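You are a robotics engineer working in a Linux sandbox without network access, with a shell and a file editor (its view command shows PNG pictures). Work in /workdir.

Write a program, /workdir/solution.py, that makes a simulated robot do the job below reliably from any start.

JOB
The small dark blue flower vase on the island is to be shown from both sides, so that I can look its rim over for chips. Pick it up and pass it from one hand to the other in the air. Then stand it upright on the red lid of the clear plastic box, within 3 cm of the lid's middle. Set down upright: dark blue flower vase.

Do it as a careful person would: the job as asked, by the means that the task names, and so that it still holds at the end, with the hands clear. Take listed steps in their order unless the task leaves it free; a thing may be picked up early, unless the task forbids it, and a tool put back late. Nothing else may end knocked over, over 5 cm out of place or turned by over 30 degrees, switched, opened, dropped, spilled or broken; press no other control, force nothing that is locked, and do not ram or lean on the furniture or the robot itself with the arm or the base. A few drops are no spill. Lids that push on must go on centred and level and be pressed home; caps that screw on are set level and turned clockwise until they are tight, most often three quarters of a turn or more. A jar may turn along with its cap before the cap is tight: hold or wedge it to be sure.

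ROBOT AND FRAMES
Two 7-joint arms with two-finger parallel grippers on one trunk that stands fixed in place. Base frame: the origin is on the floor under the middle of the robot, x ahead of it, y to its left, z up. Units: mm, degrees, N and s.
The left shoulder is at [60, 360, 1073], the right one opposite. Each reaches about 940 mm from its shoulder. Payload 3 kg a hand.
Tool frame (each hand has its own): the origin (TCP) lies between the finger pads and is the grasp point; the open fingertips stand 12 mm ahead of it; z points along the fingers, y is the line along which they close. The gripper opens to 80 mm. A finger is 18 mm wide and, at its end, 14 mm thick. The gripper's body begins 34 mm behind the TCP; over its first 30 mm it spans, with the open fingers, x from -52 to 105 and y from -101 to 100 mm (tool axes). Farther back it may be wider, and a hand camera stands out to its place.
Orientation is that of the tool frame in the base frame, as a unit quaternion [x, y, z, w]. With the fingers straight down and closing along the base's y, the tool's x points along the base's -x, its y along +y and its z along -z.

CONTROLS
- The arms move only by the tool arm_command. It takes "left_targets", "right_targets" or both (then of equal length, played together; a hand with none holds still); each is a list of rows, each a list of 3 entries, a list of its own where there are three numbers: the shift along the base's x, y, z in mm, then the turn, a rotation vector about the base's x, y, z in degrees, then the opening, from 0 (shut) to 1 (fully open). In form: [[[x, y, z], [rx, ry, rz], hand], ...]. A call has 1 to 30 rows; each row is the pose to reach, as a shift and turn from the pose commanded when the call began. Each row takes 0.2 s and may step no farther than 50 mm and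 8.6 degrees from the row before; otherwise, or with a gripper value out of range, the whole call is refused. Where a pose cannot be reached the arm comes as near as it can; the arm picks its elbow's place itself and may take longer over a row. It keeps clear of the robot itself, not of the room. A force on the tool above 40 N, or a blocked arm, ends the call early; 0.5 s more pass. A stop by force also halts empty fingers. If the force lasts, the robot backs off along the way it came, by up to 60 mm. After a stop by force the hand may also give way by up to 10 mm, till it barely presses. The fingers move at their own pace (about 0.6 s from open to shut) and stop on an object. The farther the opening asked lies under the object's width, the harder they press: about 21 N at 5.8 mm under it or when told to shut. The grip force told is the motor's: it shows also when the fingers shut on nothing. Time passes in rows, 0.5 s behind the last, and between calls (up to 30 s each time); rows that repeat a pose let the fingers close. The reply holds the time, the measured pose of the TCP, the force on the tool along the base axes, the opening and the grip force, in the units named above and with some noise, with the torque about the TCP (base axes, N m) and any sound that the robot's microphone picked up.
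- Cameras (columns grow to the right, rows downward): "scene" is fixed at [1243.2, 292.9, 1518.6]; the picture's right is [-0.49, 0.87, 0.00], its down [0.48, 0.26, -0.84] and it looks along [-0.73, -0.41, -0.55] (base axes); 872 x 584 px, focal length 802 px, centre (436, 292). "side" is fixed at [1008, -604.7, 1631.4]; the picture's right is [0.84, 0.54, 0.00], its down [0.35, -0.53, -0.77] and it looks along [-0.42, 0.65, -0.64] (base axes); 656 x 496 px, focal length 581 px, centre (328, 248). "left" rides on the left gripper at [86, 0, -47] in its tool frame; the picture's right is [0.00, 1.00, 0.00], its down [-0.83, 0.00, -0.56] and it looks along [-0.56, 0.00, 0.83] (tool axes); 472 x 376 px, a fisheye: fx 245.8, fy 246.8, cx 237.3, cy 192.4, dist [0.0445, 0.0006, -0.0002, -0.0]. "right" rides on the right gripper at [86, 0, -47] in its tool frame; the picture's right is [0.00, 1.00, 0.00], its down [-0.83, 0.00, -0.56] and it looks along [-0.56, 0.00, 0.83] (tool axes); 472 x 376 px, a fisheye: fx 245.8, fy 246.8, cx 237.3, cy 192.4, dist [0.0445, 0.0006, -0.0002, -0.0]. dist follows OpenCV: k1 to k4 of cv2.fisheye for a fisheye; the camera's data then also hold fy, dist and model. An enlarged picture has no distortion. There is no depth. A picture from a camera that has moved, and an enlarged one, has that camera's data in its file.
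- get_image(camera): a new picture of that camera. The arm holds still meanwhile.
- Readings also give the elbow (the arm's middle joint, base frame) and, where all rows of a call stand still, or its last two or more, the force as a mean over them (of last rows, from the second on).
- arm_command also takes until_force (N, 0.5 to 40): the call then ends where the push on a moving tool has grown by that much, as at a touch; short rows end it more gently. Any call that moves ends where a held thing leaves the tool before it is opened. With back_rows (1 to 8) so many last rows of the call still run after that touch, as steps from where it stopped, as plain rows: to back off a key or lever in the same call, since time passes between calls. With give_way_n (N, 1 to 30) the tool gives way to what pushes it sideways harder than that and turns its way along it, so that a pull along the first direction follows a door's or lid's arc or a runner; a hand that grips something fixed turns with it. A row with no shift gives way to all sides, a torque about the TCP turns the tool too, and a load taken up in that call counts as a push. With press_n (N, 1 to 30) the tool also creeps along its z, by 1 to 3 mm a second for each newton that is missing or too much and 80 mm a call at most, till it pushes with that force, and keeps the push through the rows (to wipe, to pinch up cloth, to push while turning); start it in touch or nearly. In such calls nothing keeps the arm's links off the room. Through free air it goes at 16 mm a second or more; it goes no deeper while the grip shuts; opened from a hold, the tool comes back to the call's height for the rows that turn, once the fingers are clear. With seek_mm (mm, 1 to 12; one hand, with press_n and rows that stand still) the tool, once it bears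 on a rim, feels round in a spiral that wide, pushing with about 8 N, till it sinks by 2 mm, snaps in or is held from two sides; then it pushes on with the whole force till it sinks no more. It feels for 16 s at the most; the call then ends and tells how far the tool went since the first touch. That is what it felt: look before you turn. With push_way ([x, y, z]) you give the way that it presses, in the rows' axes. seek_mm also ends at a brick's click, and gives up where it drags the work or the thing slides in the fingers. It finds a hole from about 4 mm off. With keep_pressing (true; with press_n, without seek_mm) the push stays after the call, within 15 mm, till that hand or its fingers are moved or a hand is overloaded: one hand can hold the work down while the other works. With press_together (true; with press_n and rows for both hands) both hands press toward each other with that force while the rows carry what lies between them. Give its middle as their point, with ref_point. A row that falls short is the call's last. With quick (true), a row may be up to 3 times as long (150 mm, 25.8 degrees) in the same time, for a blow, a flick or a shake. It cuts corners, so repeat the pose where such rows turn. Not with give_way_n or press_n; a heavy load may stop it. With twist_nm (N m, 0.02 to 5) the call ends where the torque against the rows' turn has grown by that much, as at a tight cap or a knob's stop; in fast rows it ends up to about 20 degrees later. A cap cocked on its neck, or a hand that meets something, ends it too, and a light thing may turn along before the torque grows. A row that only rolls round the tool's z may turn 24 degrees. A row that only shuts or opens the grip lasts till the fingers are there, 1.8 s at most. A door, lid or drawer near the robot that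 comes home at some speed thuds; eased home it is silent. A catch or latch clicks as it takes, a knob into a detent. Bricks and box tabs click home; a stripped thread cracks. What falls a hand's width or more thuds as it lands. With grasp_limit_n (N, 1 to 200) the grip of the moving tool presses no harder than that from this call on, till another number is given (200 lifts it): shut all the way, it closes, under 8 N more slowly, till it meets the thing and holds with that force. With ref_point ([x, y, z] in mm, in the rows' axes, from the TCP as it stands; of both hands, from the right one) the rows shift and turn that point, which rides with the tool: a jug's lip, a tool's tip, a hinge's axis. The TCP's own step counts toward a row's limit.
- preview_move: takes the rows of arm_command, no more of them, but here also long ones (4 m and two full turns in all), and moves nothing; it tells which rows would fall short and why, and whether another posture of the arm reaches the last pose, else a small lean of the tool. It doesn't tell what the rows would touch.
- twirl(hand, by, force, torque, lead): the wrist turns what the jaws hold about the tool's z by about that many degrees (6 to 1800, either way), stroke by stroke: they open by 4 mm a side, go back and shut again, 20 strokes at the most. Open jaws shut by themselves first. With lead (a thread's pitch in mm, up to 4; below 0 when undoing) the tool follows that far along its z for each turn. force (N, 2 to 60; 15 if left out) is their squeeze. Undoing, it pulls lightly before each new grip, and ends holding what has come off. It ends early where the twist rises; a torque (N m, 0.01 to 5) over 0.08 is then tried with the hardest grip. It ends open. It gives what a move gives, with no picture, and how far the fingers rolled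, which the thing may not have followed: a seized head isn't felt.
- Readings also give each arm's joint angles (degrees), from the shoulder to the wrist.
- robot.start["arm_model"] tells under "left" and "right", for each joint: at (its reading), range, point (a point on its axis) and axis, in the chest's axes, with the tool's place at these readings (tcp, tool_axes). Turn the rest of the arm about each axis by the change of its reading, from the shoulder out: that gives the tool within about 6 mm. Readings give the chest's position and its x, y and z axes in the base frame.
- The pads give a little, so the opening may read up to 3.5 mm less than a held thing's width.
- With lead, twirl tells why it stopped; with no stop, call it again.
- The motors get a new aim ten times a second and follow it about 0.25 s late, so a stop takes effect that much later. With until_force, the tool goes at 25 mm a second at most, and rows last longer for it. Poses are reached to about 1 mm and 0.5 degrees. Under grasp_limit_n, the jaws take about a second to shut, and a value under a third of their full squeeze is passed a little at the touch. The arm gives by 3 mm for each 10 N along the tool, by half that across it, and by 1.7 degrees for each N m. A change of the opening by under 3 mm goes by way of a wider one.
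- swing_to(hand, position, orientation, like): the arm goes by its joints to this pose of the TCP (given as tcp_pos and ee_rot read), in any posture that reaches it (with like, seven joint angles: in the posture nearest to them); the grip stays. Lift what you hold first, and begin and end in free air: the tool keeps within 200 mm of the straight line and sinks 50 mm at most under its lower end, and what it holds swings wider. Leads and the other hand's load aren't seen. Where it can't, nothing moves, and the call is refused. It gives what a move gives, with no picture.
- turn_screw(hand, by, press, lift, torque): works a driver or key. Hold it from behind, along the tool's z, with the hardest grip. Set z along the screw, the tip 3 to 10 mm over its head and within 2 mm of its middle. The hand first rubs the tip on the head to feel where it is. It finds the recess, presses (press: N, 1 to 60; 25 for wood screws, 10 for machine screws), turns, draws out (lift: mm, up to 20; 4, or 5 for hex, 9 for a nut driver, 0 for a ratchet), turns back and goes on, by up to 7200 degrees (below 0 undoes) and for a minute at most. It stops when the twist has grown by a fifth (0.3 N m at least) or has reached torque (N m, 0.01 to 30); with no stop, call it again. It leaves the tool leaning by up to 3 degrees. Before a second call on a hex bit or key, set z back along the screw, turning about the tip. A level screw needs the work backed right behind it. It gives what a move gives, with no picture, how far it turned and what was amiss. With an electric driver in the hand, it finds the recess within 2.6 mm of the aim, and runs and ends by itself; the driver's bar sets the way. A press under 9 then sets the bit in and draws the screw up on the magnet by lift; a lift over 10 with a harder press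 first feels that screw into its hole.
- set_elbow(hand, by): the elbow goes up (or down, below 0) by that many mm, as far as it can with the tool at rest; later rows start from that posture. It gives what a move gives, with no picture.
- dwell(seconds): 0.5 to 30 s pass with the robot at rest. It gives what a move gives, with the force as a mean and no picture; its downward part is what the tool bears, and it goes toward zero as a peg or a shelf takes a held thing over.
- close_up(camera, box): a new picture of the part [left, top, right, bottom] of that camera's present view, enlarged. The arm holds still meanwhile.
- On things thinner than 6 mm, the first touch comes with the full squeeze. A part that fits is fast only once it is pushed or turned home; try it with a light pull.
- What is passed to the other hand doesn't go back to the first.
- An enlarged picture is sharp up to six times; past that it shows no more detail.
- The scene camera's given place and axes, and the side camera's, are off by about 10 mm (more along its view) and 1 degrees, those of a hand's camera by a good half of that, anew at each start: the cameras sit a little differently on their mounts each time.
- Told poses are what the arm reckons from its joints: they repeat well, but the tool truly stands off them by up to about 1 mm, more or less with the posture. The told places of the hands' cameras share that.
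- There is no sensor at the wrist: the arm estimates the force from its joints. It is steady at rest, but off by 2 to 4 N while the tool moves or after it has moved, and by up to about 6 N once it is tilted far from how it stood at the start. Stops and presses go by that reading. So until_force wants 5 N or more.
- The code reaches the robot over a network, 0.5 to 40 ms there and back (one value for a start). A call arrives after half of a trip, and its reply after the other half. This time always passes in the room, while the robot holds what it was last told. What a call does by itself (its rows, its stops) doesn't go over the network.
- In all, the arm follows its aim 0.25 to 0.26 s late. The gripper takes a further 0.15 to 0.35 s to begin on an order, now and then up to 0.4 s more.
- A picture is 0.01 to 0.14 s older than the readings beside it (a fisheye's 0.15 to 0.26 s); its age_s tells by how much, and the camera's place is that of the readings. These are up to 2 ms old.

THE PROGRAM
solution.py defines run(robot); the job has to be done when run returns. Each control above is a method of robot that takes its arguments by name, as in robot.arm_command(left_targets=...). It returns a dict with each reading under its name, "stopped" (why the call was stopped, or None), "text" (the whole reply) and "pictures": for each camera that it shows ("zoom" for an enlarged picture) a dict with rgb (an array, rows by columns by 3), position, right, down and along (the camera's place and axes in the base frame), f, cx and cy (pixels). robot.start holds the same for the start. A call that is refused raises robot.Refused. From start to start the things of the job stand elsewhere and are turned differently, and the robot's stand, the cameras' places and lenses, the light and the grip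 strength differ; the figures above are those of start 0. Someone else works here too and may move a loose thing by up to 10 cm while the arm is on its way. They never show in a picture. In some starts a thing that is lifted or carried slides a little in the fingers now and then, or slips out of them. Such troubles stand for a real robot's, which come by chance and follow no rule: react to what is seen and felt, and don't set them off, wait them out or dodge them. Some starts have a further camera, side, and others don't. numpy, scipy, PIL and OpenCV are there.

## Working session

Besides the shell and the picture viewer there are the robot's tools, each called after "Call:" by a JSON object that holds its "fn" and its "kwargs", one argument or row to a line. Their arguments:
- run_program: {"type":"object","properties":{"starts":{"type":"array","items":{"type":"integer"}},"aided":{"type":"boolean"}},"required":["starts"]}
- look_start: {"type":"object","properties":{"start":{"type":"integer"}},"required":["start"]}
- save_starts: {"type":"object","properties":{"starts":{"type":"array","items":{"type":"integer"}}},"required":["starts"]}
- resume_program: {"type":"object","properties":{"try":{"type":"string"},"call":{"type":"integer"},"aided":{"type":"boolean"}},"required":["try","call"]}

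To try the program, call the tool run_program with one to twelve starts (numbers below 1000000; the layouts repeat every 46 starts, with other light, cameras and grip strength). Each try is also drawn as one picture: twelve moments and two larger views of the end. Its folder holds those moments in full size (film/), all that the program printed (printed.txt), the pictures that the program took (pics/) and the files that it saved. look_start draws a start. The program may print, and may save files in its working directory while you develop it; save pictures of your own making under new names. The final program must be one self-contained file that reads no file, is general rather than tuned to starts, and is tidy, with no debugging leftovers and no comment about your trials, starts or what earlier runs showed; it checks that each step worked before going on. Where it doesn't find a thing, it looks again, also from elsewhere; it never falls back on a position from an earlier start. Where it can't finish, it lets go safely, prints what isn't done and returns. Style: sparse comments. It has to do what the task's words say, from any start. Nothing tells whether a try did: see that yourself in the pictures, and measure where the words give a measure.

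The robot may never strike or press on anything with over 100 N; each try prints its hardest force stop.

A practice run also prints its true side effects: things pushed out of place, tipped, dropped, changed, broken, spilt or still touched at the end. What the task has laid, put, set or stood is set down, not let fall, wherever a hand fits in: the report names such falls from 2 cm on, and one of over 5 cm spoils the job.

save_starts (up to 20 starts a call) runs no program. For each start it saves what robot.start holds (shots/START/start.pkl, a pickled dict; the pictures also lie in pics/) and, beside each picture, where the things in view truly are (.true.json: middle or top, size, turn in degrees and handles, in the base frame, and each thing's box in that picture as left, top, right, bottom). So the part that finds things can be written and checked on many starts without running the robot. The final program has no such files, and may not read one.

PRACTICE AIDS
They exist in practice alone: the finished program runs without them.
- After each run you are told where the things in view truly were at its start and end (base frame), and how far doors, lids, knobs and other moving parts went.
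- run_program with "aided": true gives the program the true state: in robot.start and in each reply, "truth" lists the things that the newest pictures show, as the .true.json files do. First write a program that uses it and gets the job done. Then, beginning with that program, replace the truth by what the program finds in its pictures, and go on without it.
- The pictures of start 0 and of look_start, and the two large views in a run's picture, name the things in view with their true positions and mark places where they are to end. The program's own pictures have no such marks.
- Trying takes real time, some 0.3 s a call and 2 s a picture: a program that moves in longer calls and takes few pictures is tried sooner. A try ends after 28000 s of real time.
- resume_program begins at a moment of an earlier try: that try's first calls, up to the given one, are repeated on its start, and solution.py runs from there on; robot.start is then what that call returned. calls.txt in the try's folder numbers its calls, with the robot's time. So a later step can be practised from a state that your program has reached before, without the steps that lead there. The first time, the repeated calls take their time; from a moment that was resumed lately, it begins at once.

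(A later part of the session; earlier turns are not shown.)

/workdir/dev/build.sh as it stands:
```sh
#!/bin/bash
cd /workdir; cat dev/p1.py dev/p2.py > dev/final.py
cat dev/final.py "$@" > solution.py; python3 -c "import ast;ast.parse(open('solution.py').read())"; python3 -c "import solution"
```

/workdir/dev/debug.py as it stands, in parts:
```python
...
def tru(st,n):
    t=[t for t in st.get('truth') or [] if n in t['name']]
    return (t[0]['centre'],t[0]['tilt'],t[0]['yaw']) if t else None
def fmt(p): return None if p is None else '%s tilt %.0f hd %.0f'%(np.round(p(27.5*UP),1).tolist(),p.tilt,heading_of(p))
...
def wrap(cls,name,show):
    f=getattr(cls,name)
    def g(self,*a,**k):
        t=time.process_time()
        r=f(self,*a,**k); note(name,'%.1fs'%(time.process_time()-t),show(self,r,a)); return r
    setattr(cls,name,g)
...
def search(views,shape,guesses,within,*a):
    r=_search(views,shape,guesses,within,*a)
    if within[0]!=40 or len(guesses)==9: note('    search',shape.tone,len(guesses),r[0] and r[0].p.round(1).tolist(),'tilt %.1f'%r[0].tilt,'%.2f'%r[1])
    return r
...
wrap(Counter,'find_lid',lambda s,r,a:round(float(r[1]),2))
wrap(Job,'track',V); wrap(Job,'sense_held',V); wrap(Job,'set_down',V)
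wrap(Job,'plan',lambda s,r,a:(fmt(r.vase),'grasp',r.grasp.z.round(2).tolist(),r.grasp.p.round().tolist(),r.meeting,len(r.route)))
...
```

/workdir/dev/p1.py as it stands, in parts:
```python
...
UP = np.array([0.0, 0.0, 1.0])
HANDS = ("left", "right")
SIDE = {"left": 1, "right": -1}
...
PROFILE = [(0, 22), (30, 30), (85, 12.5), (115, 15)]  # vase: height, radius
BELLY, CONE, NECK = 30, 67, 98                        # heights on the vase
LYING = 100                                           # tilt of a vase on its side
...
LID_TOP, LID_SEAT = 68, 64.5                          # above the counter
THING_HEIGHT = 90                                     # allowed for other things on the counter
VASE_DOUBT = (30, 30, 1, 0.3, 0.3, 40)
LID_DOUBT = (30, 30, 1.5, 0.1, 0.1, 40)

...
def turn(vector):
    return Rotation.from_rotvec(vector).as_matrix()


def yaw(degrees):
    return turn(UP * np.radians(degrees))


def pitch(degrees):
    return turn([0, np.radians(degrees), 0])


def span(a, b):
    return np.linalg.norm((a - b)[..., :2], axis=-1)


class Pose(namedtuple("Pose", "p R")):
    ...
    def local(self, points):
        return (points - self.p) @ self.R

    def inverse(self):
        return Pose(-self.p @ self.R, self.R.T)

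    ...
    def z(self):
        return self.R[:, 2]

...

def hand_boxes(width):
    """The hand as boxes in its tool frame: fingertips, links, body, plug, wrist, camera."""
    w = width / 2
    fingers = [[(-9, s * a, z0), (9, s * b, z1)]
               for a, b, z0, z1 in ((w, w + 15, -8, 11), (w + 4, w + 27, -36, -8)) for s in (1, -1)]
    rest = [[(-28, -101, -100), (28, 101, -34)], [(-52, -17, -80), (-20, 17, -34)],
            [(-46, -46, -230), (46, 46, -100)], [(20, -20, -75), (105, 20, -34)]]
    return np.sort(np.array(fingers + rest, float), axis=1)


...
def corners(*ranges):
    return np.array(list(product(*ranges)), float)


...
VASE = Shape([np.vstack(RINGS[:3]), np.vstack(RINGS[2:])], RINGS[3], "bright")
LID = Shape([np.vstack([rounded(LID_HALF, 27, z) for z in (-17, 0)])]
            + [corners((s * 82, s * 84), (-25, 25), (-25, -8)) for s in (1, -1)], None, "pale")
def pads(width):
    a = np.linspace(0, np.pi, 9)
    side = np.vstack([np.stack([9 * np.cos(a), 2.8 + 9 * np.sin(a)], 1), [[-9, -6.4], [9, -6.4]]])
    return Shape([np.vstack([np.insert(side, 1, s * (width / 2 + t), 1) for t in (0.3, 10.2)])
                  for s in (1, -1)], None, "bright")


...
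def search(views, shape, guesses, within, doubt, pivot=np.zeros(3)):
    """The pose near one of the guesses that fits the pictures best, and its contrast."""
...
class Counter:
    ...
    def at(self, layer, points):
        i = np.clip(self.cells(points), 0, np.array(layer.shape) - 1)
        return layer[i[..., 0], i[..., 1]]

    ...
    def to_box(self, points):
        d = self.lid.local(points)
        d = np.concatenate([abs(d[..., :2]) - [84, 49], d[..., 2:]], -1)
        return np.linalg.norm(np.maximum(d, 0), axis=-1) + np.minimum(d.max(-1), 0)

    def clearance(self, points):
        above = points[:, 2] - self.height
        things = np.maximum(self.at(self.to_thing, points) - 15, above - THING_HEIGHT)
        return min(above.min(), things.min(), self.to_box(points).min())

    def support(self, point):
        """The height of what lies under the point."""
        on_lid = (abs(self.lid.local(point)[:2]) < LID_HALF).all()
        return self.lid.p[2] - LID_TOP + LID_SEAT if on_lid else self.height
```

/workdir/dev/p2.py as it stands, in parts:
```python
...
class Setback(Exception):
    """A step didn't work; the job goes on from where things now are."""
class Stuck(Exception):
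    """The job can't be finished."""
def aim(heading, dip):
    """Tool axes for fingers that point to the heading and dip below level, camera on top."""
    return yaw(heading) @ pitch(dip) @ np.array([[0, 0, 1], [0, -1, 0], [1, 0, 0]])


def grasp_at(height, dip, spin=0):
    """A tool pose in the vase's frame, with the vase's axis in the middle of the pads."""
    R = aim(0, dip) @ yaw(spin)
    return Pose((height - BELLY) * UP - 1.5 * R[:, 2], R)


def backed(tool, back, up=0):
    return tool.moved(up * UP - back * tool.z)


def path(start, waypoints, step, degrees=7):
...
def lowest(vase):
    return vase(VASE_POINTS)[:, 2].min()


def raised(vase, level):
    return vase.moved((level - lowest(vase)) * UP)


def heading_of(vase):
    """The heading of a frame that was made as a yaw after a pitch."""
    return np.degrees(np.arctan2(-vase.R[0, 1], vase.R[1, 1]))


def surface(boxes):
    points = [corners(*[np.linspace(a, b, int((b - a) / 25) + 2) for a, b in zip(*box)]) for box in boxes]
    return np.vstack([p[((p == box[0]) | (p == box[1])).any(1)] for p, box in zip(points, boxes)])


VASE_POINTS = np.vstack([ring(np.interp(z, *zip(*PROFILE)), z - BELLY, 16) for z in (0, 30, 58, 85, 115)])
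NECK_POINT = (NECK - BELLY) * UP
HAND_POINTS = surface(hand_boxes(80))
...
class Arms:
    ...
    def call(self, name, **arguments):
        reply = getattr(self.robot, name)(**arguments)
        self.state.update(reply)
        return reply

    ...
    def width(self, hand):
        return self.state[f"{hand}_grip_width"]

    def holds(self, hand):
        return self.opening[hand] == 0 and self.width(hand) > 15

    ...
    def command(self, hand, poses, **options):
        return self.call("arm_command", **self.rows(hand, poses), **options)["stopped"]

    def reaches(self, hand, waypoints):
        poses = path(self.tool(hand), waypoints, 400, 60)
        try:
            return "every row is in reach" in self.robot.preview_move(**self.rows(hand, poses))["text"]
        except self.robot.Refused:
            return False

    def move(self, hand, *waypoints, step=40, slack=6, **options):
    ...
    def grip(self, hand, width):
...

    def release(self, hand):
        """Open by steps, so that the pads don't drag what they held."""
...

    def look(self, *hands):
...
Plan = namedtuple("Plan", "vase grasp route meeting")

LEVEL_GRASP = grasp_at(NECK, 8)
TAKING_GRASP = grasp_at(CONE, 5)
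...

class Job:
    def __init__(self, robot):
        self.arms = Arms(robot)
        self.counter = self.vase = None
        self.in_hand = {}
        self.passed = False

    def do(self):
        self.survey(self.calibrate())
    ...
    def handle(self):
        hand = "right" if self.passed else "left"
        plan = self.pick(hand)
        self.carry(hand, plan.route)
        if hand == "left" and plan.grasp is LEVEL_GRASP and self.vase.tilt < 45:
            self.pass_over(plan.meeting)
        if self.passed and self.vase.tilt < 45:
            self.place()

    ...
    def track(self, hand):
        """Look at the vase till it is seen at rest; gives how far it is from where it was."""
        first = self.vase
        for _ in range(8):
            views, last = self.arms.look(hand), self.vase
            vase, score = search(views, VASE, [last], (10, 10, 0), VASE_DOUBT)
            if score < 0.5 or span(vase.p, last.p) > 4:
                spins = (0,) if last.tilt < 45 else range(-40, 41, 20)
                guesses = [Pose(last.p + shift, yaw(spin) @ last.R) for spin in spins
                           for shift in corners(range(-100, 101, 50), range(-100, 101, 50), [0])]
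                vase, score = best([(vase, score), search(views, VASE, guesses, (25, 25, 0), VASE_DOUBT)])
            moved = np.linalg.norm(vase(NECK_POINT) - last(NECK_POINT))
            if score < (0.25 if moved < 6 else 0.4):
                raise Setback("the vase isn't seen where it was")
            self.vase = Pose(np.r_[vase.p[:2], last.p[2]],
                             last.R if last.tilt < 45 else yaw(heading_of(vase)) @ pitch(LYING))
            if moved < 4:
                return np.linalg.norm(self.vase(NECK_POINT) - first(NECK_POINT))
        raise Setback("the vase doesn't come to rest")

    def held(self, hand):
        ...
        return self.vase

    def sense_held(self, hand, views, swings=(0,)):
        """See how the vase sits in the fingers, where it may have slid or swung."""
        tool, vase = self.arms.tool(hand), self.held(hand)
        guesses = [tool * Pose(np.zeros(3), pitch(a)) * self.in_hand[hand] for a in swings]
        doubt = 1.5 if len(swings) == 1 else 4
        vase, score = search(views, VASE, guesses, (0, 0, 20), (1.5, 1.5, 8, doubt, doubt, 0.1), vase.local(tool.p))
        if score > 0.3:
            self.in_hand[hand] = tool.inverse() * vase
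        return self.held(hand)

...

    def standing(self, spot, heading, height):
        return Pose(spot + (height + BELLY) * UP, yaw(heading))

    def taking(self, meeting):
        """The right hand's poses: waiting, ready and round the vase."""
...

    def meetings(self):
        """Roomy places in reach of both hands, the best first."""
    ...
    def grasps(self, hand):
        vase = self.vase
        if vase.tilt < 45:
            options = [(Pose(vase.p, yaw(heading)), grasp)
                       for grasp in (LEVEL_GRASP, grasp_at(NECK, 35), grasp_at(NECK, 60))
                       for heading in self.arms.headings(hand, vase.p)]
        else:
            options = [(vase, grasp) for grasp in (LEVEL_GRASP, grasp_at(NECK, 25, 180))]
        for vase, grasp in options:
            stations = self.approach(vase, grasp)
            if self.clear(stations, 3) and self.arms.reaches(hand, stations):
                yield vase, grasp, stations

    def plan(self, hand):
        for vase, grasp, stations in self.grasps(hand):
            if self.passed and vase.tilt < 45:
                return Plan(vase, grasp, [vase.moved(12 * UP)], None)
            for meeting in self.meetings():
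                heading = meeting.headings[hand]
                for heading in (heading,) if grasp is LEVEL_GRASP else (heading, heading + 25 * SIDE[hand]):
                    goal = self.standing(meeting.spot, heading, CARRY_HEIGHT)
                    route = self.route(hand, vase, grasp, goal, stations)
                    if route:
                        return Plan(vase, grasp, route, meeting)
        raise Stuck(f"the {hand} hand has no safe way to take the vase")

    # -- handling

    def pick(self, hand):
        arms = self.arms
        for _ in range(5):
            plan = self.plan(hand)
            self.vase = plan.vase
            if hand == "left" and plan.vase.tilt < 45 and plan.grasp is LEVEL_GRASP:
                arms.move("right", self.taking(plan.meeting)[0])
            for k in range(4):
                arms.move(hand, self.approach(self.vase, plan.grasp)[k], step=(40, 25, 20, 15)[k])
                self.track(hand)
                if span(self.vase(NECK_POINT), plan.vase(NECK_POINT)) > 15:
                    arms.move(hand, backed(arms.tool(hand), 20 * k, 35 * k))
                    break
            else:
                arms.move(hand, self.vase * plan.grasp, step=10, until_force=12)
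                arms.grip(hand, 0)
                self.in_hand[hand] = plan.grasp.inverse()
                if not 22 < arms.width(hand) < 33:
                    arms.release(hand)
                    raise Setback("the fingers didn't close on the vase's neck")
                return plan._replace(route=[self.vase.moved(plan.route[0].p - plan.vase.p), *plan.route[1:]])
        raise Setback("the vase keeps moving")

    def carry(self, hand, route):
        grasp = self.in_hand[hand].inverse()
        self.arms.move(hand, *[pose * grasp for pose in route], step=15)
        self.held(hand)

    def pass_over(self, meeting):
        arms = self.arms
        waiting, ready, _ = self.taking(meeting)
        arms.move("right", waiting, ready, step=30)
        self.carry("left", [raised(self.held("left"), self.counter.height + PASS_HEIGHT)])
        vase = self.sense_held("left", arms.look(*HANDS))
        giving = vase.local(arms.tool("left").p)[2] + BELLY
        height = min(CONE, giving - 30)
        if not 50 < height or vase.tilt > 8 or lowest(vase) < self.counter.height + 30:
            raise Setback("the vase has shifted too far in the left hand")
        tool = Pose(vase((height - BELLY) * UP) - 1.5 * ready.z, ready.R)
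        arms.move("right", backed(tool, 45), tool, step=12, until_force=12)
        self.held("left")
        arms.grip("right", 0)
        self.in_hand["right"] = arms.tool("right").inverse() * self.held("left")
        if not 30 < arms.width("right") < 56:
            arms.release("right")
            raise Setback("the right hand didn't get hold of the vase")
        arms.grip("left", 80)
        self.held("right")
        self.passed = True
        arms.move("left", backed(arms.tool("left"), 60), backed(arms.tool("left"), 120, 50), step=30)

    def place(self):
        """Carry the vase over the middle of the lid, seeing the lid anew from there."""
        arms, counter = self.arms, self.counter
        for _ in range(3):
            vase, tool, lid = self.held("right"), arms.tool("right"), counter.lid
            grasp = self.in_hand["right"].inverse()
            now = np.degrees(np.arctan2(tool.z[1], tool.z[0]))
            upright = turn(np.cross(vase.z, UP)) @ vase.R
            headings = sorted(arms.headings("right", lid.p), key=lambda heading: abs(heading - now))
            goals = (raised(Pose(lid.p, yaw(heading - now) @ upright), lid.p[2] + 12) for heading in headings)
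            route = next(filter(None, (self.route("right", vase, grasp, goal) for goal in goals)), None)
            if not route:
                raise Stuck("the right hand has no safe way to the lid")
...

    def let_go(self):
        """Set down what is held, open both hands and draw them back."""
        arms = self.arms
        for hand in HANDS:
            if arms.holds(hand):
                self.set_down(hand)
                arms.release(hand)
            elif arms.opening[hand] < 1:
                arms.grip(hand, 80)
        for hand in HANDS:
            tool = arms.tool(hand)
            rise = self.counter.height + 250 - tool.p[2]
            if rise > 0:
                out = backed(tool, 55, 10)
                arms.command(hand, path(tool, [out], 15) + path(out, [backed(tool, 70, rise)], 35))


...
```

View /workdir/dev/m1.png

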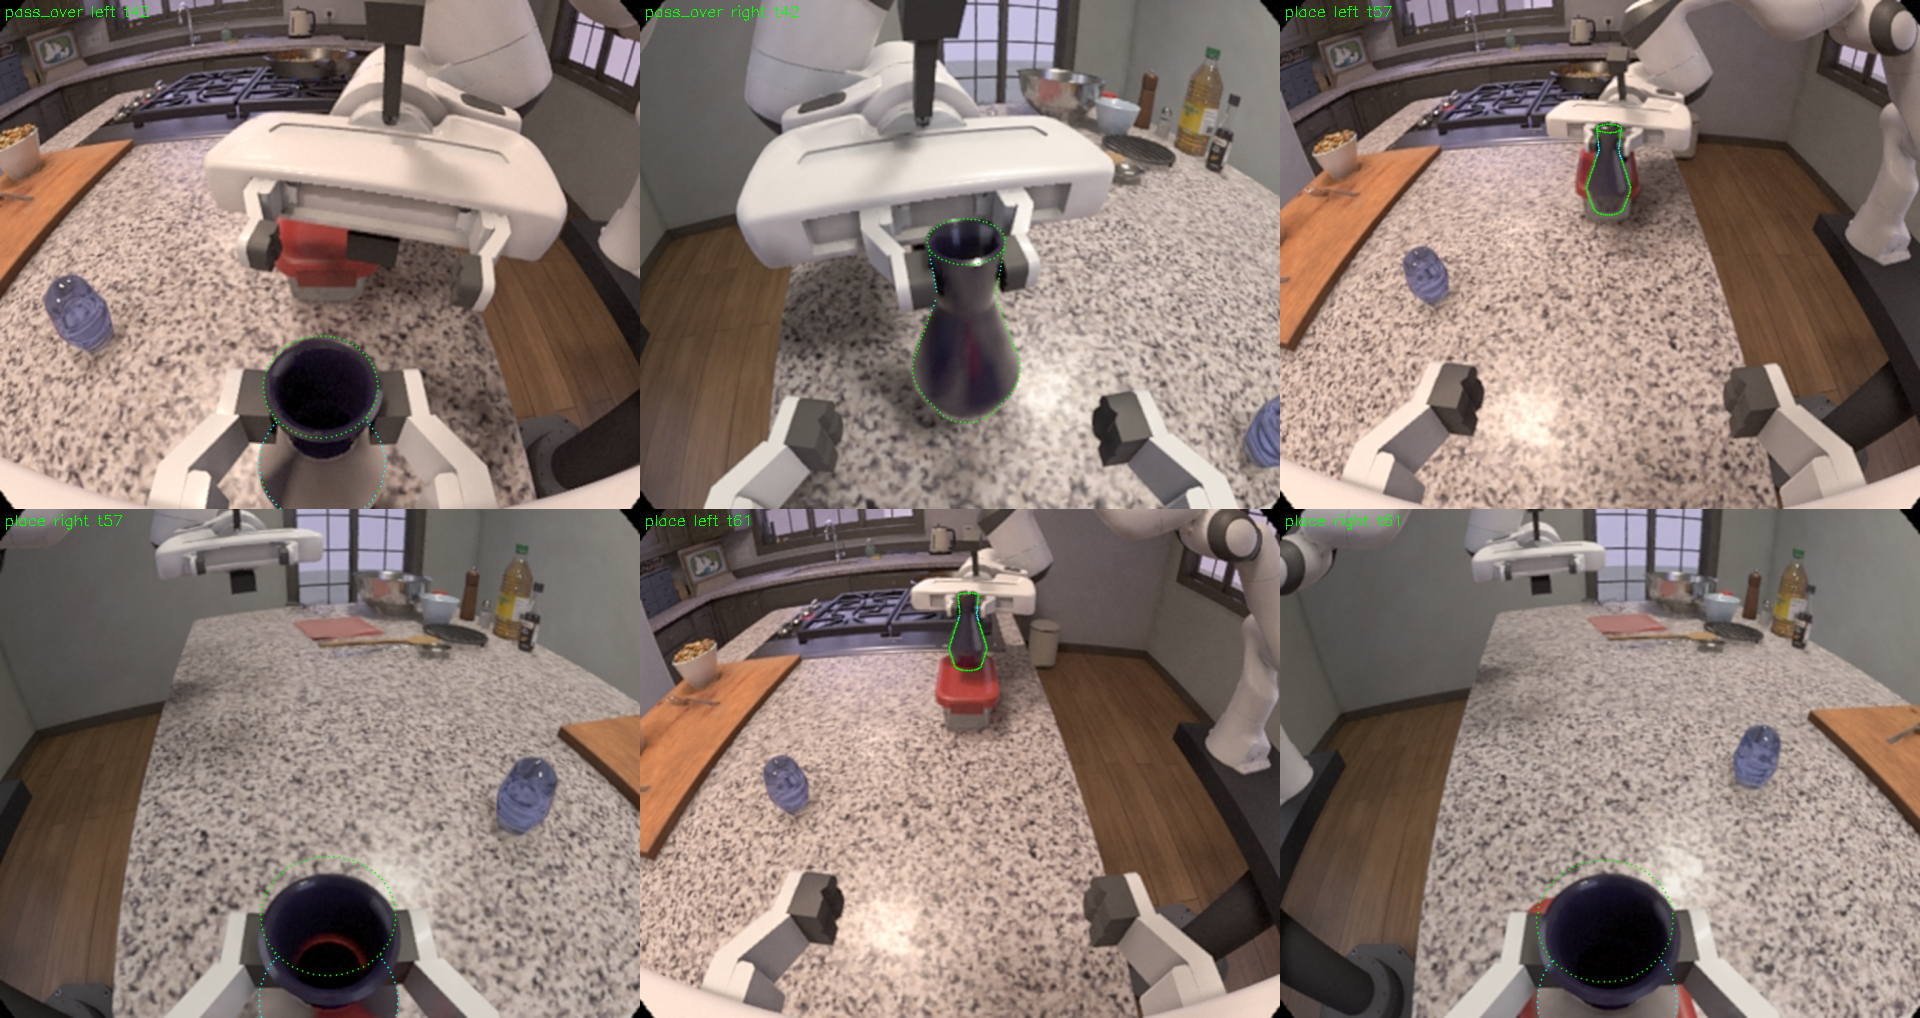

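```bash
cd /workdir; python3 - <<'E'
s=open('dev/p1.py').read()
s=s.replace("BELLY, CONE, NECK = 30, 67, 98                        # heights on the vase","BELLY, NECK = 30, 97                                  # heights on the vase")
s=s.replace('''    def clearance(self, points):
        above = points[:, 2] - self.height
        things = np.maximum(self.at(self.to_thing, points) - 15, above - THING_HEIGHT)
        return min(above.min(), things.min(), self.to_box(points).min())
''','''    def clearance(self, points):
        """How far the points are from the box and the other things."""
        things = np.maximum(self.at(self.to_thing, points) - 15, points[:, 2] - self.height - THING_HEIGHT)
        return min(things.min(), self.to_box(points).min())

    def follow_lid(self, views):
        lid, score = search(views, LID, [self.lid], (0, 0, 0), LID_DOUBT)
        if score < 0.6:
            guesses = [self.lid.moved(shift) for shift in corners((-80, 0, 80), (-80, 0, 80), [0])]
            moved, better = search(views, LID, guesses, (40, 40, 0), LID_DOUBT)
            if better > score + 0.15:
                lid, score = moved, better
        if score > 0.5:
            self.lid = Pose(np.r_[lid.p[:2], self.height + LID_TOP], yaw(heading_of(lid)))
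''')
s=s.replace('''def hand_boxes(''','''def heading_of(pose):
    """The yaw of a frame that was pitched and then yawed."""
    return np.degrees(np.arctan2(-pose.R[0, 1], pose.R[1, 1]))


def hand_boxes(''')
open('dev/p1.py','w').write(s)

s=open('dev/p2.py').read()
a=s.index('def heading_of('); b=s.index('def surface(')
s=s[:a]+s[b:]
s=s.replace('''    """A tool pose in the vase's frame, with the vase's axis in the middle of the pads."""
    R = aim(0, dip) @ yaw(spin)
    return Pose((height - BELLY) * UP - 1.5 * R[:, 2], R)''','''    """A tool pose in the vase's frame."""
    return Pose((height - BELLY) * UP, aim(0, dip) @ yaw(spin))''')
a=s.index('LEVEL_GRASP = '); b=s.index('class Job')
s=s[:a]+'''GIVING, FINGER_GAP = 104, 24  # the taking hand holds just under the waist, which stops a slide
GIVING_GRASP, TAKING_GRASP = grasp_at(GIVING, 8), grasp_at(GIVING - FINGER_GAP, 5)
CARRY_HEIGHT, PASS_HEIGHT = 25, 56
SLIDE_ROOM = 14


'''+s[b:]
s=s.replace("        self.in_hand = {}\n","        self.in_hand, self.seen_width = {}, {}\n")
s=s.replace('''        if hand == "left" and plan.grasp is LEVEL_GRASP and self.vase.tilt < 45:''','''        if hand == "left" and plan.grasp is GIVING_GRASP:''')
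s=s.replace('''            if moved < 4:
''','''            if moved < 4:
                self.counter.follow_lid(views)
''')
s=s.replace('''        """Look at the vase till it is seen at rest; gives how far it is from where it was."""
        first = self.vase
''','''        """Look at the vase till it is seen at rest."""
''').replace("                return np.linalg.norm(self.vase(NECK_POINT) - first(NECK_POINT))\n","                return\n")
a=s.index('    def sense_held('); b=s.index('    def standing(')
s=s[:a]+'''    def sense_held(self, hand, swings=(0,)):
        """See how the vase sits in the fingers, where it may have slid or swung."""
        views = self.arms.look(*HANDS)
        tool, vase = self.arms.tool(hand), self.held(hand)
        guesses = [tool * Pose(np.zeros(3), pitch(a)) * self.in_hand[hand] for a in swings]
        vase, score = search(views, VASE, guesses, (0, 0, 25), HELD_DOUBT, vase.local(tool.p))
        if score > 0.3:
            self.in_hand[hand] = tool.inverse() * vase
        self.seen_width[hand] = self.arms.width(hand)
        return views

    # -- planning

    def roomy(self, tool, margin=4):
        points = tool(HAND_POINTS)
        return min(self.counter.clearance(points), points[:, 2].min() - self.counter.height) > margin

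    def clear(self, tools, margin=4):
        return all(self.roomy(tool, margin) for tool in path(tools[0], tools, 20, 15))

    def route(self, hand, vase, grasp, goal, ceiling, before=()):
        """Poses of the vase on a low, clear way to above the goal, or None."""
        counter = self.counter
        turns = [goal.R]
        if vase.tilt > 45:
            turns = [vase.R] + [yaw(heading_of(goal)) @ pitch(a) for a in (LYING, goal.tilt)]
        level = max(lowest(vase), counter.support(vase.p) + CARRY_HEIGHT)
        route = [raised(vase, level)]

        def room(pose):
            return counter.clearance(pose(VASE_POINTS) - SLIDE_ROOM * UP)

        least = min(6, room(route[0]) - 0.5)
        for pose in path(vase, [Pose(np.r_[goal.p[:2], vase.p[2]], R) for R in turns], 15):
            before_rise = level
            while room(raised(pose, level)) < least or not self.roomy(raised(pose, level) * grasp, 6):
                level += 4
                if level > counter.height + ceiling:
                    return None
            if level > before_rise:
                route.append(raised(route[-1], level))
            route.append(raised(pose, level))
        return route if self.arms.reaches(hand, [*before, *[pose * grasp for pose in route[::-4][::-1]]]) else None

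'''+s[b:]
s=s.replace("for grasp in (LEVEL_GRASP, grasp_at(NECK, 35), grasp_at(NECK, 60))","for grasp in (level, grasp_at(NECK, 35), grasp_at(NECK, 60))")
s=s.replace('''        if vase.tilt < 45:
            options =''','''        if vase.tilt < 45:
            level = grasp_at(NECK, 8) if self.passed else GIVING_GRASP
            options =''')
s=s.replace("for grasp in (LEVEL_GRASP, grasp_at(NECK, 25, 180))","for grasp in (grasp_at(NECK, 8), grasp_at(NECK, 25, 180))")
a=s.index('    def plan('); b=s.index('    # -- handling')
s=s[:a]+'''    def plan(self, hand):
        for ceiling, (vase, grasp, stations) in ((c, g) for c in (45, 120) for g in self.grasps(hand)):
            if self.passed and vase.tilt < 45:
                return Plan(vase, grasp, [vase.moved(CARRY_HEIGHT * UP)], None)
            for meeting, less in ((m, a) for m in self.meetings() for a in (0, 25)):
                goal = self.standing(meeting.spot, meeting.headings[hand] + less * SIDE[hand], 0)
                if less and grasp is GIVING_GRASP:
                    continue
                route = self.route(hand, vase, grasp, goal, ceiling, stations)
                if route:
                    return Plan(vase, grasp, route, meeting)
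        raise Stuck(f"the {hand} hand has no safe way to take the vase")

'''+s[b:]
s=s.replace('''            if hand == "left" and plan.vase.tilt < 45 and plan.grasp is LEVEL_GRASP:''','''            if plan.grasp is GIVING_GRASP:''')
s=s.replace('''        if hand == "left" and plan.grasp is GIVING_GRASP:''','''        if plan.grasp is GIVING_GRASP:''')
s=s.replace('''                self.in_hand[hand] = plan.grasp.inverse()
''','''                self.in_hand[hand], self.seen_width[hand] = plan.grasp.inverse(), arms.width(hand)
''')
a=s.index('    def carry('); b=s.index('    def let_go(')
s=s[:a]+'''    def carry(self, hand, route):
        """Follow the route in short legs; a changed opening tells that the vase has slid."""
        for i in range(0, len(route), 4):
            leg = route[i:i + 4]
            if abs(self.arms.width(hand) - self.seen_width[hand]) > 0.9:
                self.sense_held(hand)
                leg = route[max(i - 1, 0):i + 4]
            self.arms.move(hand, *[pose * self.in_hand[hand].inverse() for pose in leg], step=18)
            self.held(hand)

    def pass_over(self, meeting):
        arms = self.arms
        waiting, ready, _ = self.taking(meeting)
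        arms.move("right", waiting, ready, step=30)
        self.carry("left", [raised(self.held("left"), self.counter.height + PASS_HEIGHT)])
        self.sense_held("left")
        vase = self.held("left")
        giving = vase.local(arms.tool("left").p)[2]
        if not -20 < giving + BELLY - GIVING < 6 or vase.tilt > 8:
            raise Setback("the vase has shifted in the left hand")
        tool = Pose(vase((giving - FINGER_GAP) * UP), ready.R)
        arms.move("right", backed(tool, 45), tool, step=12, until_force=12)
        self.held("left")
        arms.grip("right", 0)
        self.in_hand["right"] = arms.tool("right").inverse() * self.held("left")
        if not 24 < arms.width("right") < 52:
            arms.release("right")
            raise Setback("the right hand didn't get hold of the vase")
        arms.release("left")
        self.held("right")
        self.passed = True
        arms.move("left", backed(arms.tool("left"), 60), backed(arms.tool("left"), 120, 50), step=30)

    def place(self):
        """Carry the vase over the middle of the lid and see that it is there."""
        arms, counter = self.arms, self.counter
        for _ in range(4):
            counter.follow_lid(self.sense_held("right"))
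            vase, tool, lid = self.held("right"), arms.tool("right"), counter.lid
            if span(vase.p, lid.p) < 6 and vase.tilt < 4:
                return
            grasp = self.in_hand["right"].inverse()
            now = np.degrees(np.arctan2(tool.z[1], tool.z[0]))
            upright = turn(np.cross(vase.z, UP)) @ vase.R
            headings = sorted(arms.headings("right", lid.p), key=lambda heading: abs(heading - now))
            goals = [Pose(lid.p, yaw(heading - now) @ upright) for heading in headings]
            route = next(filter(None, (self.route("right", vase, grasp, goal, 130) for goal in goals)), None)
            if not route:
                raise Stuck("the right hand has no safe way to the lid")
            self.carry("right", route)

    def set_down(self, hand):
        """Lower the vase till its support is felt."""
        arms = self.arms
        vase = self.held(hand)
        gap = lowest(vase) - self.counter.support(vase.p)
        if gap > 7:
            arms.command(hand, path(arms.tool(hand), [arms.tool(hand).moved((7 - gap) * UP)], 5), until_force=9)
        pushes = [arms.call("dwell", seconds=0.5)[f"{hand}_contact_force"][2]]
        while len(pushes) < 14 and arms.holds(hand) and pushes[-1] < min(np.median(pushes) + 4.5, 12):
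            arms.command(hand, [arms.tool(hand).moved(-1.5 * UP)] * 3)
            pushes.append(arms.state[f"{hand}_contact_force"][2])

'''+s[b:]
open('dev/p2.py','w').write(s)
s=open('dev/p1.py').read()
s=s.replace("LID_DOUBT = (30","HELD_DOUBT = (3, 3, 10, 3, 3, 0.1)\nLID_DOUBT = (30")
open('dev/p1.py','w').write(s)
s=open('dev/debug.py').read()
s=s.replace("wrap(Job,'sense_held',V)","wrap(Job,'sense_held',lambda s,r,a:(fmt(s.held(a[0])),'h %.1f'%(s.in_hand[a[0]].inverse().p[2]+30),'T',tru(s.arms.state,'vase')))")
s=s.replace("within[0]!=40 or len(guesses)==9","within[0]!=40 and shape is VASE or len(guesses)==9")
s+="wrap(Counter,'follow_lid',lambda s,r,a:(s.lid.p.round(1).tolist(),tru(JOB[0].arms.state,'lid')))\n"
open('dev/debug.py','w').write(s)
E
dev/build.sh dev/debug.py
```

```text
(no output)
```

Call:
{"fn": "run_program", "kwargs": {
  "starts": [1,3,5,7,17,21],
  "aided": true
}}

```text
start 1: the program ran to its end; ended at 109 s after 94 calls; force stops 0; side effects: none; picture: runs/011_start1/film.png
truly, at the start (base frame, mm): dark blue bud vase middle [860.0, 16.0, 972.0], turned -90.0 degrees; lid middle [820.0, -234.0, 973.0], turned -90.0 degrees
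truly, at the end (base frame, mm): dark blue bud vase middle [817.0, -231.0, 1036.0], turned -118.0 degrees; lid middle [820.0, -234.0, 973.0], turned -90.0 degrees; food box middle [820.0, -234.0, 944.0], turned -90.0 degrees; vent key middle [781.0, -502.0, 920.0], slid to -0.0 (shut 0.0, open 2.0)
truly, parts that move: vent key slides from 0 (shut) to 2 (open) mm: -0 at the start, -0 to -0 on the way, -0 at the end; island utensil drawer slides from 0 (shut) to 360 (open) mm: 0 at the start, 0 to 0 on the way, 0 at the end; island spoon drawer slides from 0 (shut) to 360 (open) mm: 0 at the start, 0 to 0 on the way, 0 at the end
Looking from here, as the right hand fell short.
Done: the vase went from hand to hand and stands on the lid.

start 3: the program ran to its end; ended at 98 s after 74 calls; force stops 0; side effects: none; picture: runs/011_start3/film.png
truly, at the start (base frame, mm): dark blue bud vase middle [810.0, 277.0, 972.0], turned -90.0 degrees; lid middle [770.0, 27.0, 973.0], turned -90.0 degrees
truly, at the end (base frame, mm): dark blue bud vase middle [772.0, 31.0, 1036.0], turned -127.0 degrees; lid middle [770.0, 27.0, 973.0], turned -90.0 degrees; food box middle [770.0, 27.0, 944.0], turned -90.0 degrees
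truly, parts that move: island utensil drawer slides from 0 (shut) to 360 (open) mm: 0 at the start, 0 to 0 on the way, 0 at the end
Done: the vase went from hand to hand and stands on the lid.

start 5: the program ran to its end; ended at 96 s after 74 calls; force stops 0; side effects: none; picture: runs/011_start5/film.png
truly, at the start (base frame, mm): dark blue bud vase middle [760.0, 233.0, 972.0], turned -90.0 degrees; lid middle [720.0, -17.0, 973.0], turned -90.0 degrees; food box middle [720.0, -17.0, 944.0], turned -90.0 degrees
truly, at the end (base frame, mm): dark blue bud vase middle [720.0, -12.0, 1036.0], turned -128.0 degrees; lid middle [720.0, -17.0, 973.0], turned -90.0 degrees; food box middle [720.0, -17.0, 944.0], turned -90.0 degrees; vent key middle [681.0, -502.0, 920.0], slid to -0.0 (shut 0.0, open 2.0)
truly, parts that move: island utensil drawer slides from 0 (shut) to 360 (open) mm: 0 at the start, 0 to 0 on the way, 0 at the end; vent key slides from 0 (shut) to 2 (open) mm: -0 at the start, -0 to -0 on the way, -0 at the end
Done: the vase went from hand to hand and stands on the lid.

start 7: the program ran to its end; ended at 106 s after 89 calls; force stops 0; side effects: none; picture: runs/011_start7/film.png
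truly, at the start (base frame, mm): dark blue bud vase middle [810.0, 176.0, 972.0], turned -90.0 degrees; lid middle [770.0, -74.0, 973.0], turned -90.0 degrees; food box middle [770.0, -74.0, 944.0], turned -90.0 degrees
truly, at the end (base frame, mm): dark blue bud vase middle [766.0, -72.0, 1036.0], turned -134.0 degrees; lid middle [770.0, -74.0, 973.0], turned -90.0 degrees; food box middle [770.0, -74.0, 944.0], turned -90.0 degrees; vent key middle [731.0, -552.0, 920.0], slid to -0.0 (shut 0.0, open 2.0)
truly, parts that move: island utensil drawer slides from 0 (shut) to 360 (open) mm: 0 at the start, 0 to 0 on the way, 0 at the end; vent key slides from 0 (shut) to 2 (open) mm: -0 at the start, -0 to -0 on the way, -0 at the end
Done: the vase went from hand to hand and stands on the lid.

start 17: the program ran to its end; ended at 97 s after 80 calls; force stops 0; side effects: none; picture: runs/011_start17/film.png
truly, at the start (base frame, mm): dark blue bud vase middle [717.0, 50.0, 972.0], turned -90.0 degrees; lid middle [677.0, -200.0, 973.0], turned -90.0 degrees; food box middle [677.0, -200.0, 944.0], turned -90.0 degrees
truly, at the end (base frame, mm): dark blue bud vase middle [672.0, -197.0, 1036.0], turned -100.0 degrees; lid middle [677.0, -200.0, 973.0], turned -90.0 degrees; vent key middle [681.0, -602.0, 920.0], slid to -0.0 (shut 0.0, open 2.0); food box middle [677.0, -200.0, 944.0], turned -90.0 degrees
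truly, parts that move: island utensil drawer slides from 0 (shut) to 360 (open) mm: 0 at the start, 0 to 0 on the way, 0 at the end; island spoon drawer slides from 0 (shut) to 360 (open) mm: 0 at the start, 0 to 0 on the way, 0 at the end; vent key slides from 0 (shut) to 2 (open) mm: -0 at the start, -0 to -0 on the way, -0 at the end
Done: the vase went from hand to hand and stands on the lid.

start 21: the program ran to its end; ended at 97 s after 75 calls; force stops 0; side effects: none; picture: runs/011_start21/film.png
truly, at the start (base frame, mm): dark blue bud vase middle [810.0, 303.0, 972.0], turned -90.0 degrees; lid middle [770.0, 53.0, 973.0], turned -90.0 degrees; food box middle [770.0, 53.0, 944.0], turned -90.0 degrees
truly, at the end (base frame, mm): dark blue bud vase middle [770.0, 55.0, 1036.0], turned -135.0 degrees; lid middle [770.0, 53.0, 973.0], turned -90.0 degrees; food box middle [770.0, 53.0, 944.0], turned -90.0 degrees
truly, parts that move: island utensil drawer slides from 0 (shut) to 360 (open) mm: 0 at the start, 0 to 0 on the way, 0 at the end
Done: the vase went from hand to hand and stands on the lid.
```

```bash
cd /workdir; grep -v -e reaches -e '    search' runs/011_start1/out.txt | cut -c1-190
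```

```text
  t2.1 left 2 [551.8, 236.1, 1301.9] w 79.9 79.9 F [-0.9, -0.9, -1.2] elb 1397.0 T ([860.0, 16.0, 972.0], 0, -90.0) 
  t6.0 right 2 [428.8, -373.9, 1268.6] w 79.9 79.9 F [-1.4, 1.1, -0.4] elb 1384.2 T ([860.0, 16.0, 972.0], 0, -90.0) 
calibrate 1.9s (np.float64(913.6), [[-3.1, 1.2, -18.5], [4.0, -2.5, -7.6]])
find_lid 2.4s 0.65
find_vase 5.3s ('[854.8, 16.0, 971.1] tilt 0 hd 2', 0.77)
survey 8.0s (('[854.8, 16.0, 971.1] tilt 0 hd 2', 'T', ([860.0, 16.0, 972.0], 0, -90.0)), [814.8, -235.8, 981.6], ([820.0, -234.0, 973.0], 0, -90.0))
plan 0.0s ('[854.8, 16.0, 971.1] tilt 0 hd -63', 'grasp', [0.99, 0.0, -0.14], [0.0, 0.0, 74.0], Meeting(spot=array([824.        ,   8.        , 913.64328293]), headings={'left': -83, 'right'
  t20.0 right 18 [801.5, -180.6, 1216.5] w 79.9 79.9 F [3.4, 4.9, -2.5] elb 1292.0 T ([860.0, 16.0, 972.0], 0, -90.0) 
  t24.5 left 20 [797.1, 131.2, 1163.9] w 79.9 79.9 F [-0.8, -0.2, -0.8] elb 1329.1 T ([860.0, 16.0, 972.0], 0, -90.0) 
follow_lid 0.0s ([817.4, -232.9, 981.6], ([820.0, -234.0, 973.0], 0, -90.0))
track 0.4s ('[861.0, 17.8, 971.1] tilt 0 hd -63', 'T', ([860.0, 16.0, 972.0], 0, -90.0))
  t28.2 left 4 [821.4, 97.0, 1100.7] w 79.9 79.9 F [-1.2, 1.0, -1.3] elb 1292.1 T ([860.0, 16.0, 972.0], 0, -90.0) 
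follow_lid 0.0s ([817.6, -232.7, 981.6], ([820.0, -234.0, 973.0], 0, -90.0))
track 0.1s ('[860.9, 17.9, 971.1] tilt 0 hd -63', 'T', ([860.0, 16.0, 972.0], 0, -90.0))
  t30.6 left 4 [830.1, 79.4, 1037.5] w 79.9 79.9 F [-0.8, -0.1, -1.8] elb 1260.0 T ([909.0, -40.0, 972.0], 0, -90.0) 
follow_lid 0.0s ([819.2, -232.9, 981.6], ([820.0, -234.0, 973.0], 0, -90.0))
track 0.4s ('[911.1, -39.3, 971.1] tilt 0 hd -63', 'T', ([909.0, -40.0, 972.0], 0, -90.0))
  t35.0 left 3 [812.6, 114.1, 1112.6] w 79.9 79.9 F [1.0, -1.1, -3.2] elb 1304.1 T ([909.0, -40.0, 972.0], 0, -90.0) 
plan 0.0s ('[911.1, -39.3, 971.1] tilt 0 hd -57', 'grasp', [0.99, 0.0, -0.14], [0.0, 0.0, 74.0], Meeting(spot=array([824.        ,   8.        , 913.64328293]), headings={'left': -83, 'right
  t35.7 right 1 [800.4, -180.0, 1216.0] w 79.9 79.9 F [3.7, 3.9, -0.9] elb 1294.1 T ([909.0, -40.0, 972.0], 0, -90.0) 
  t36.6 left 2 [841.4, 70.0, 1164.5] w 79.9 79.9 F [-0.6, -0.4, -1.3] elb 1294.9 T ([909.0, -40.0, 972.0], 0, -90.0) 
follow_lid 0.0s ([820.0, -232.3, 981.6], ([820.0, -234.0, 973.0], 0, -90.0))
track 0.1s ('[910.0, -38.3, 971.1] tilt 0 hd -57', 'T', ([909.0, -40.0, 972.0], 0, -90.0))
  t39.8 left 4 [861.5, 37.8, 1099.6] w 79.9 79.9 F [-0.6, 0.2, -1.2] elb 1250.0 T ([909.0, -40.0, 972.0], 0, -90.0) 
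follow_lid 0.0s ([820.1, -231.3, 981.6], ([820.0, -234.0, 973.0], 0, -90.0))
track 0.1s ('[909.7, -37.6, 971.1] tilt 0 hd -57', 'T', ([909.0, -40.0, 972.0], 0, -90.0))
  t42.4 left 4 [872.3, 20.4, 1037.2] w 79.9 79.9 F [-1.0, -0.7, 0.1] elb 1208.9 T ([909.0, -40.0, 972.0], 0, -90.0) 
follow_lid 0.0s ([820.1, -231.4, 981.6], ([820.0, -234.0, 973.0], 0, -90.0))
track 0.2s ('[909.8, -38.2, 971.1] tilt 0 hd -57', 'T', ([909.0, -40.0, 972.0], 0, -90.0))
  t44.6 left 3 [889.2, -6.7, 1022.9] w 79.9 79.9 F [-1.3, 0.2, -1.7] elb 1165.0 T ([909.0, -40.0, 972.0], 0, -90.0) 
follow_lid 0.0s ([820.0, -231.2, 981.6], ([820.0, -234.0, 973.0], 0, -90.0))
track 0.1s ('[909.4, -37.6, 971.1] tilt 0 hd -57', 'T', ([909.0, -40.0, 972.0], 0, -90.0))
  t47.9 left 4 [906.9, -39.7, 1017.3] w 79.9 79.9 F [0.6, -1.1, -1.0] elb 1053.9 T ([909.0, -40.0, 972.0], 0, -90.0) 
  t49.8 left 3 [907.2, -39.1, 1017.3] w 28.6 79.9 F [-0.2, -0.1, -0.9] elb 1055.1 T ([908.0, -40.0, 972.0], 1, -90.0) 
  t51.8 left 5 [876.0, -18.0, 1043.7] w 28.6 79.9 F [2.1, -0.9, -1.6] elb 1151.2 T ([877.0, -20.0, 998.0], 0, -101.0) 
  t53.0 left 4 [824.4, 8.2, 1042.0] w 28.6 79.9 F [0.3, 0.3, -3.0] elb 1183.8 T ([825.0, 7.0, 996.0], 1, -116.0) 
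  t55.2 right 8 [815.4, -61.5, 1076.9] w 28.6 79.9 F [4.4, 4.7, -3.0] elb 1236.0 T ([825.0, 7.0, 996.0], 1, -116.0) 
  t56.1 left 2 [823.9, 8.5, 1073.6] w 28.6 79.9 F [0.8, -0.9, -3.4] elb 1195.1 T ([824.0, 7.0, 1028.0], 1, -116.0) 
sense_held 0.3s ('[825.2, 8.8, 1027.8] tilt 0 hd -83', 'h 103.1', 'T', ([824.0, 7.0, 1028.0], 1, -116.0))
  t61.0 right 7 [824.9, 8.9, 1049.7] w 28.6 79.9 F [3.8, 2.3, -1.8] elb 1195.0 T ([824.0, 7.0, 1028.0], 1, -116.0) 
  t62.7 right 3 [825.0, 8.8, 1049.0] w 28.6 33.0 F [2.5, 5.4, -1.9] elb 1195.0 T ([825.0, 7.0, 1028.0], 1, -116.0) 
  t64.0 left 3 [824.0, 8.5, 1073.4] w 33.6 32.3 F [-1.5, -0.9, -1.5] elb 1195.1 T ([824.0, 7.0, 1026.0], 2, -118.0) 
  t65.3 left 3 [824.0, 8.5, 1073.4] w 42.6 32.3 F [-1.1, -0.9, -1.8] elb 1195.1 T ([824.0, 7.0, 1027.0], 2, -118.0) 
  t66.8 left 3 [824.0, 8.5, 1073.4] w 79.7 32.3 F [-0.9, -0.2, -1.5] elb 1195.1 T ([824.0, 7.0, 1027.0], 2, -118.0) 
  t69.1 left 5 [809.8, 124.9, 1140.6] w 79.7 32.3 F [-0.5, -0.4, -3.5] elb 1249.1 T ([824.0, 6.0, 1027.0], 2, -118.0) 
sense_held 0.2s ('[825.2, 7.2, 1024.5] tilt 1 hd -83', 'h 82.1', 'T', ([824.0, 6.0, 1027.0], 2, -118.0))
follow_lid 0.3s ([820.0, -231.2, 981.6], ([820.0, -234.0, 973.0], 0, -90.0))
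  t71.9 right 4 [823.8, -36.2, 1049.2] w 79.7 32.3 F [4.4, 4.0, -2.3] elb 1211.9 T ([823.0, -38.0, 1027.0], 1, -118.0) 
  t73.2 right 4 [822.3, -95.1, 1048.8] w 79.7 32.3 F [4.3, 6.4, -1.4] elb 1226.0 T ([822.0, -97.0, 1026.0], 1, -118.0) 
  t74.8 right 5 [822.4, -126.1, 1085.1] w 79.7 32.3 F [4.6, 5.2, -3.0] elb 1242.9 T ([822.0, -128.0, 1063.0], 1, -118.0) 
  t76.2 right 4 [820.4, -185.5, 1084.8] w 79.7 32.3 F [4.9, 6.5, -3.0] elb 1248.0 T ([820.0, -188.0, 1062.0], 1, -119.0) 
  t77.3 right 3 [819.8, -229.9, 1084.7] w 79.7 32.3 F [4.1, 5.2, -3.2] elb 1246.0 T ([820.0, -232.0, 1062.0], 1, -119.0) 
sense_held 0.2s ('[820.2, -231.9, 1060.3] tilt 1 hd -84', 'h 81.9', 'T', ([820.0, -232.0, 1062.0], 1, -119.0))
follow_lid 0.3s ([820.9, -232.8, 981.6], ([820.0, -234.0, 973.0], 0, -90.0))
  t80.1 right 4 [820.0, -229.6, 1067.0] w 79.7 32.3 F [3.1, 5.5, -1.5] elb 1240.2 T ([820.0, -232.0, 1045.0], 1, -119.0) 
  t82.2 right 3 [820.1, -229.5, 1066.2] w 79.7 32.2 F [1.9, 5.1, -2.9] elb 1239.0 T ([820.0, -232.0, 1044.0], 1, -119.0) 
  t83.3 right 3 [820.1, -229.4, 1064.0] w 79.7 32.2 F [2.8, 4.7, -2.4] elb 1237.9 T ([820.0, -232.0, 1042.0], 1, -119.0) 
  t84.4 right 3 [820.5, -229.7, 1062.8] w 79.7 32.2 F [2.9, 5.4, -1.3] elb 1237.9 T ([820.0, -232.0, 1041.0], 1, -119.0) 
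  t85.5 right 3 [820.2, -229.6, 1061.5] w 79.7 32.2 F [3.3, 5.9, -2.4] elb 1237.1 T ([820.0, -232.0, 1039.0], 1, -119.0) 
  t86.6 right 3 [820.2, -229.7, 1059.7] w 79.7 32.2 F [3.6, 4.5, -1.7] elb 1237.1 T ([820.0, -232.0, 1037.0], 1, -119.0) 
  t87.8 right 3 [820.3, -229.4, 1058.4] w 79.7 32.2 F [3.2, 6.0, -1.7] elb 1235.9 T ([820.0, -232.0, 1036.0], 1, -119.0) 
  t88.8 right 3 [820.2, -229.4, 1058.0] w 79.7 32.2 F [2.6, 4.8, -0.2] elb 1235.8 T ([820.0, -232.0, 1036.0], 1, -119.0) 
  t90.0 right 3 [820.1, -229.3, 1058.0] w 79.7 32.2 F [1.5, 4.6, 2.3] elb 1235.8 T ([820.0, -232.0, 1036.0], 1, -119.0) 
  t91.0 right 3 [819.9, -229.3, 1057.9] w 79.7 32.2 F [1.7, 4.3, 6.5] elb 1235.8 T ([820.0, -232.0, 1036.0], 0, -119.0) 
set_down 0.0s ('[820.2, -231.9, 1060.3] tilt 1 hd -84', 'T', ([820.0, -232.0, 1036.0], 0, -119.0))
  t93.4 right 3 [819.8, -229.5, 1058.1] w 79.7 37.4 F [2.4, 4.7, -1.6] elb 1237.0 T ([817.0, -231.0, 1036.0], 0, -118.0) 
  t94.7 right 3 [819.8, -229.5, 1058.1] w 79.7 46.3 F [4.5, 5.0, -1.6] elb 1237.0 T ([817.0, -231.0, 1036.0], 0, -118.0) 
  t96.2 right 3 [819.8, -229.5, 1058.1] w 79.7 79.9 F [3.8, 5.3, -1.9] elb 1237.0 T ([817.0, -231.0, 1036.0], 0, -118.0) 
  t97.7 left 5 [801.2, 194.4, 1172.7] w 79.7 79.9 F [1.2, -0.8, -1.1] elb 1266.9 T ([817.0, -231.0, 1036.0], 0, -118.0) 
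  t99.6 right 7 [809.7, -299.1, 1164.8] w 79.7 79.9 F [2.9, 4.1, -2.4] elb 1268.1 T ([817.0, -231.0, 1036.0], 0, -118.0) 
  t105.4 left 18 [670.7, -0.7, 1224.0] w 79.7 79.9 F [-1.1, 0.3, 0.3] elb 1258.9 T ([817.0, -231.0, 1036.0], 0, -118.0) 
  t108.4 right 18 [745.6, -372.2, 1190.2] w 79.7 79.9 F [1.9, 3.9, -2.9] elb 1180.1 T ([817.0, -231.0, 1036.0], 0, -118.0) 
## Looking from here, as the right hand fell short.
find_lid 1.0s 0.64
find_vase 2.6s ('[815.1, -229.8, 1036.1] tilt 0 hd -2', 0.73)
survey 4.1s (('[815.1, -229.8, 1036.1] tilt 0 hd -2', 'T', ([817.0, -231.0, 1036.0], 0, -118.0)), [817.5, -232.8, 981.9], ([820.0, -234.0, 973.0], 0, -90.0))
## Done: the vase went from hand to hand and stands on the lid.
```

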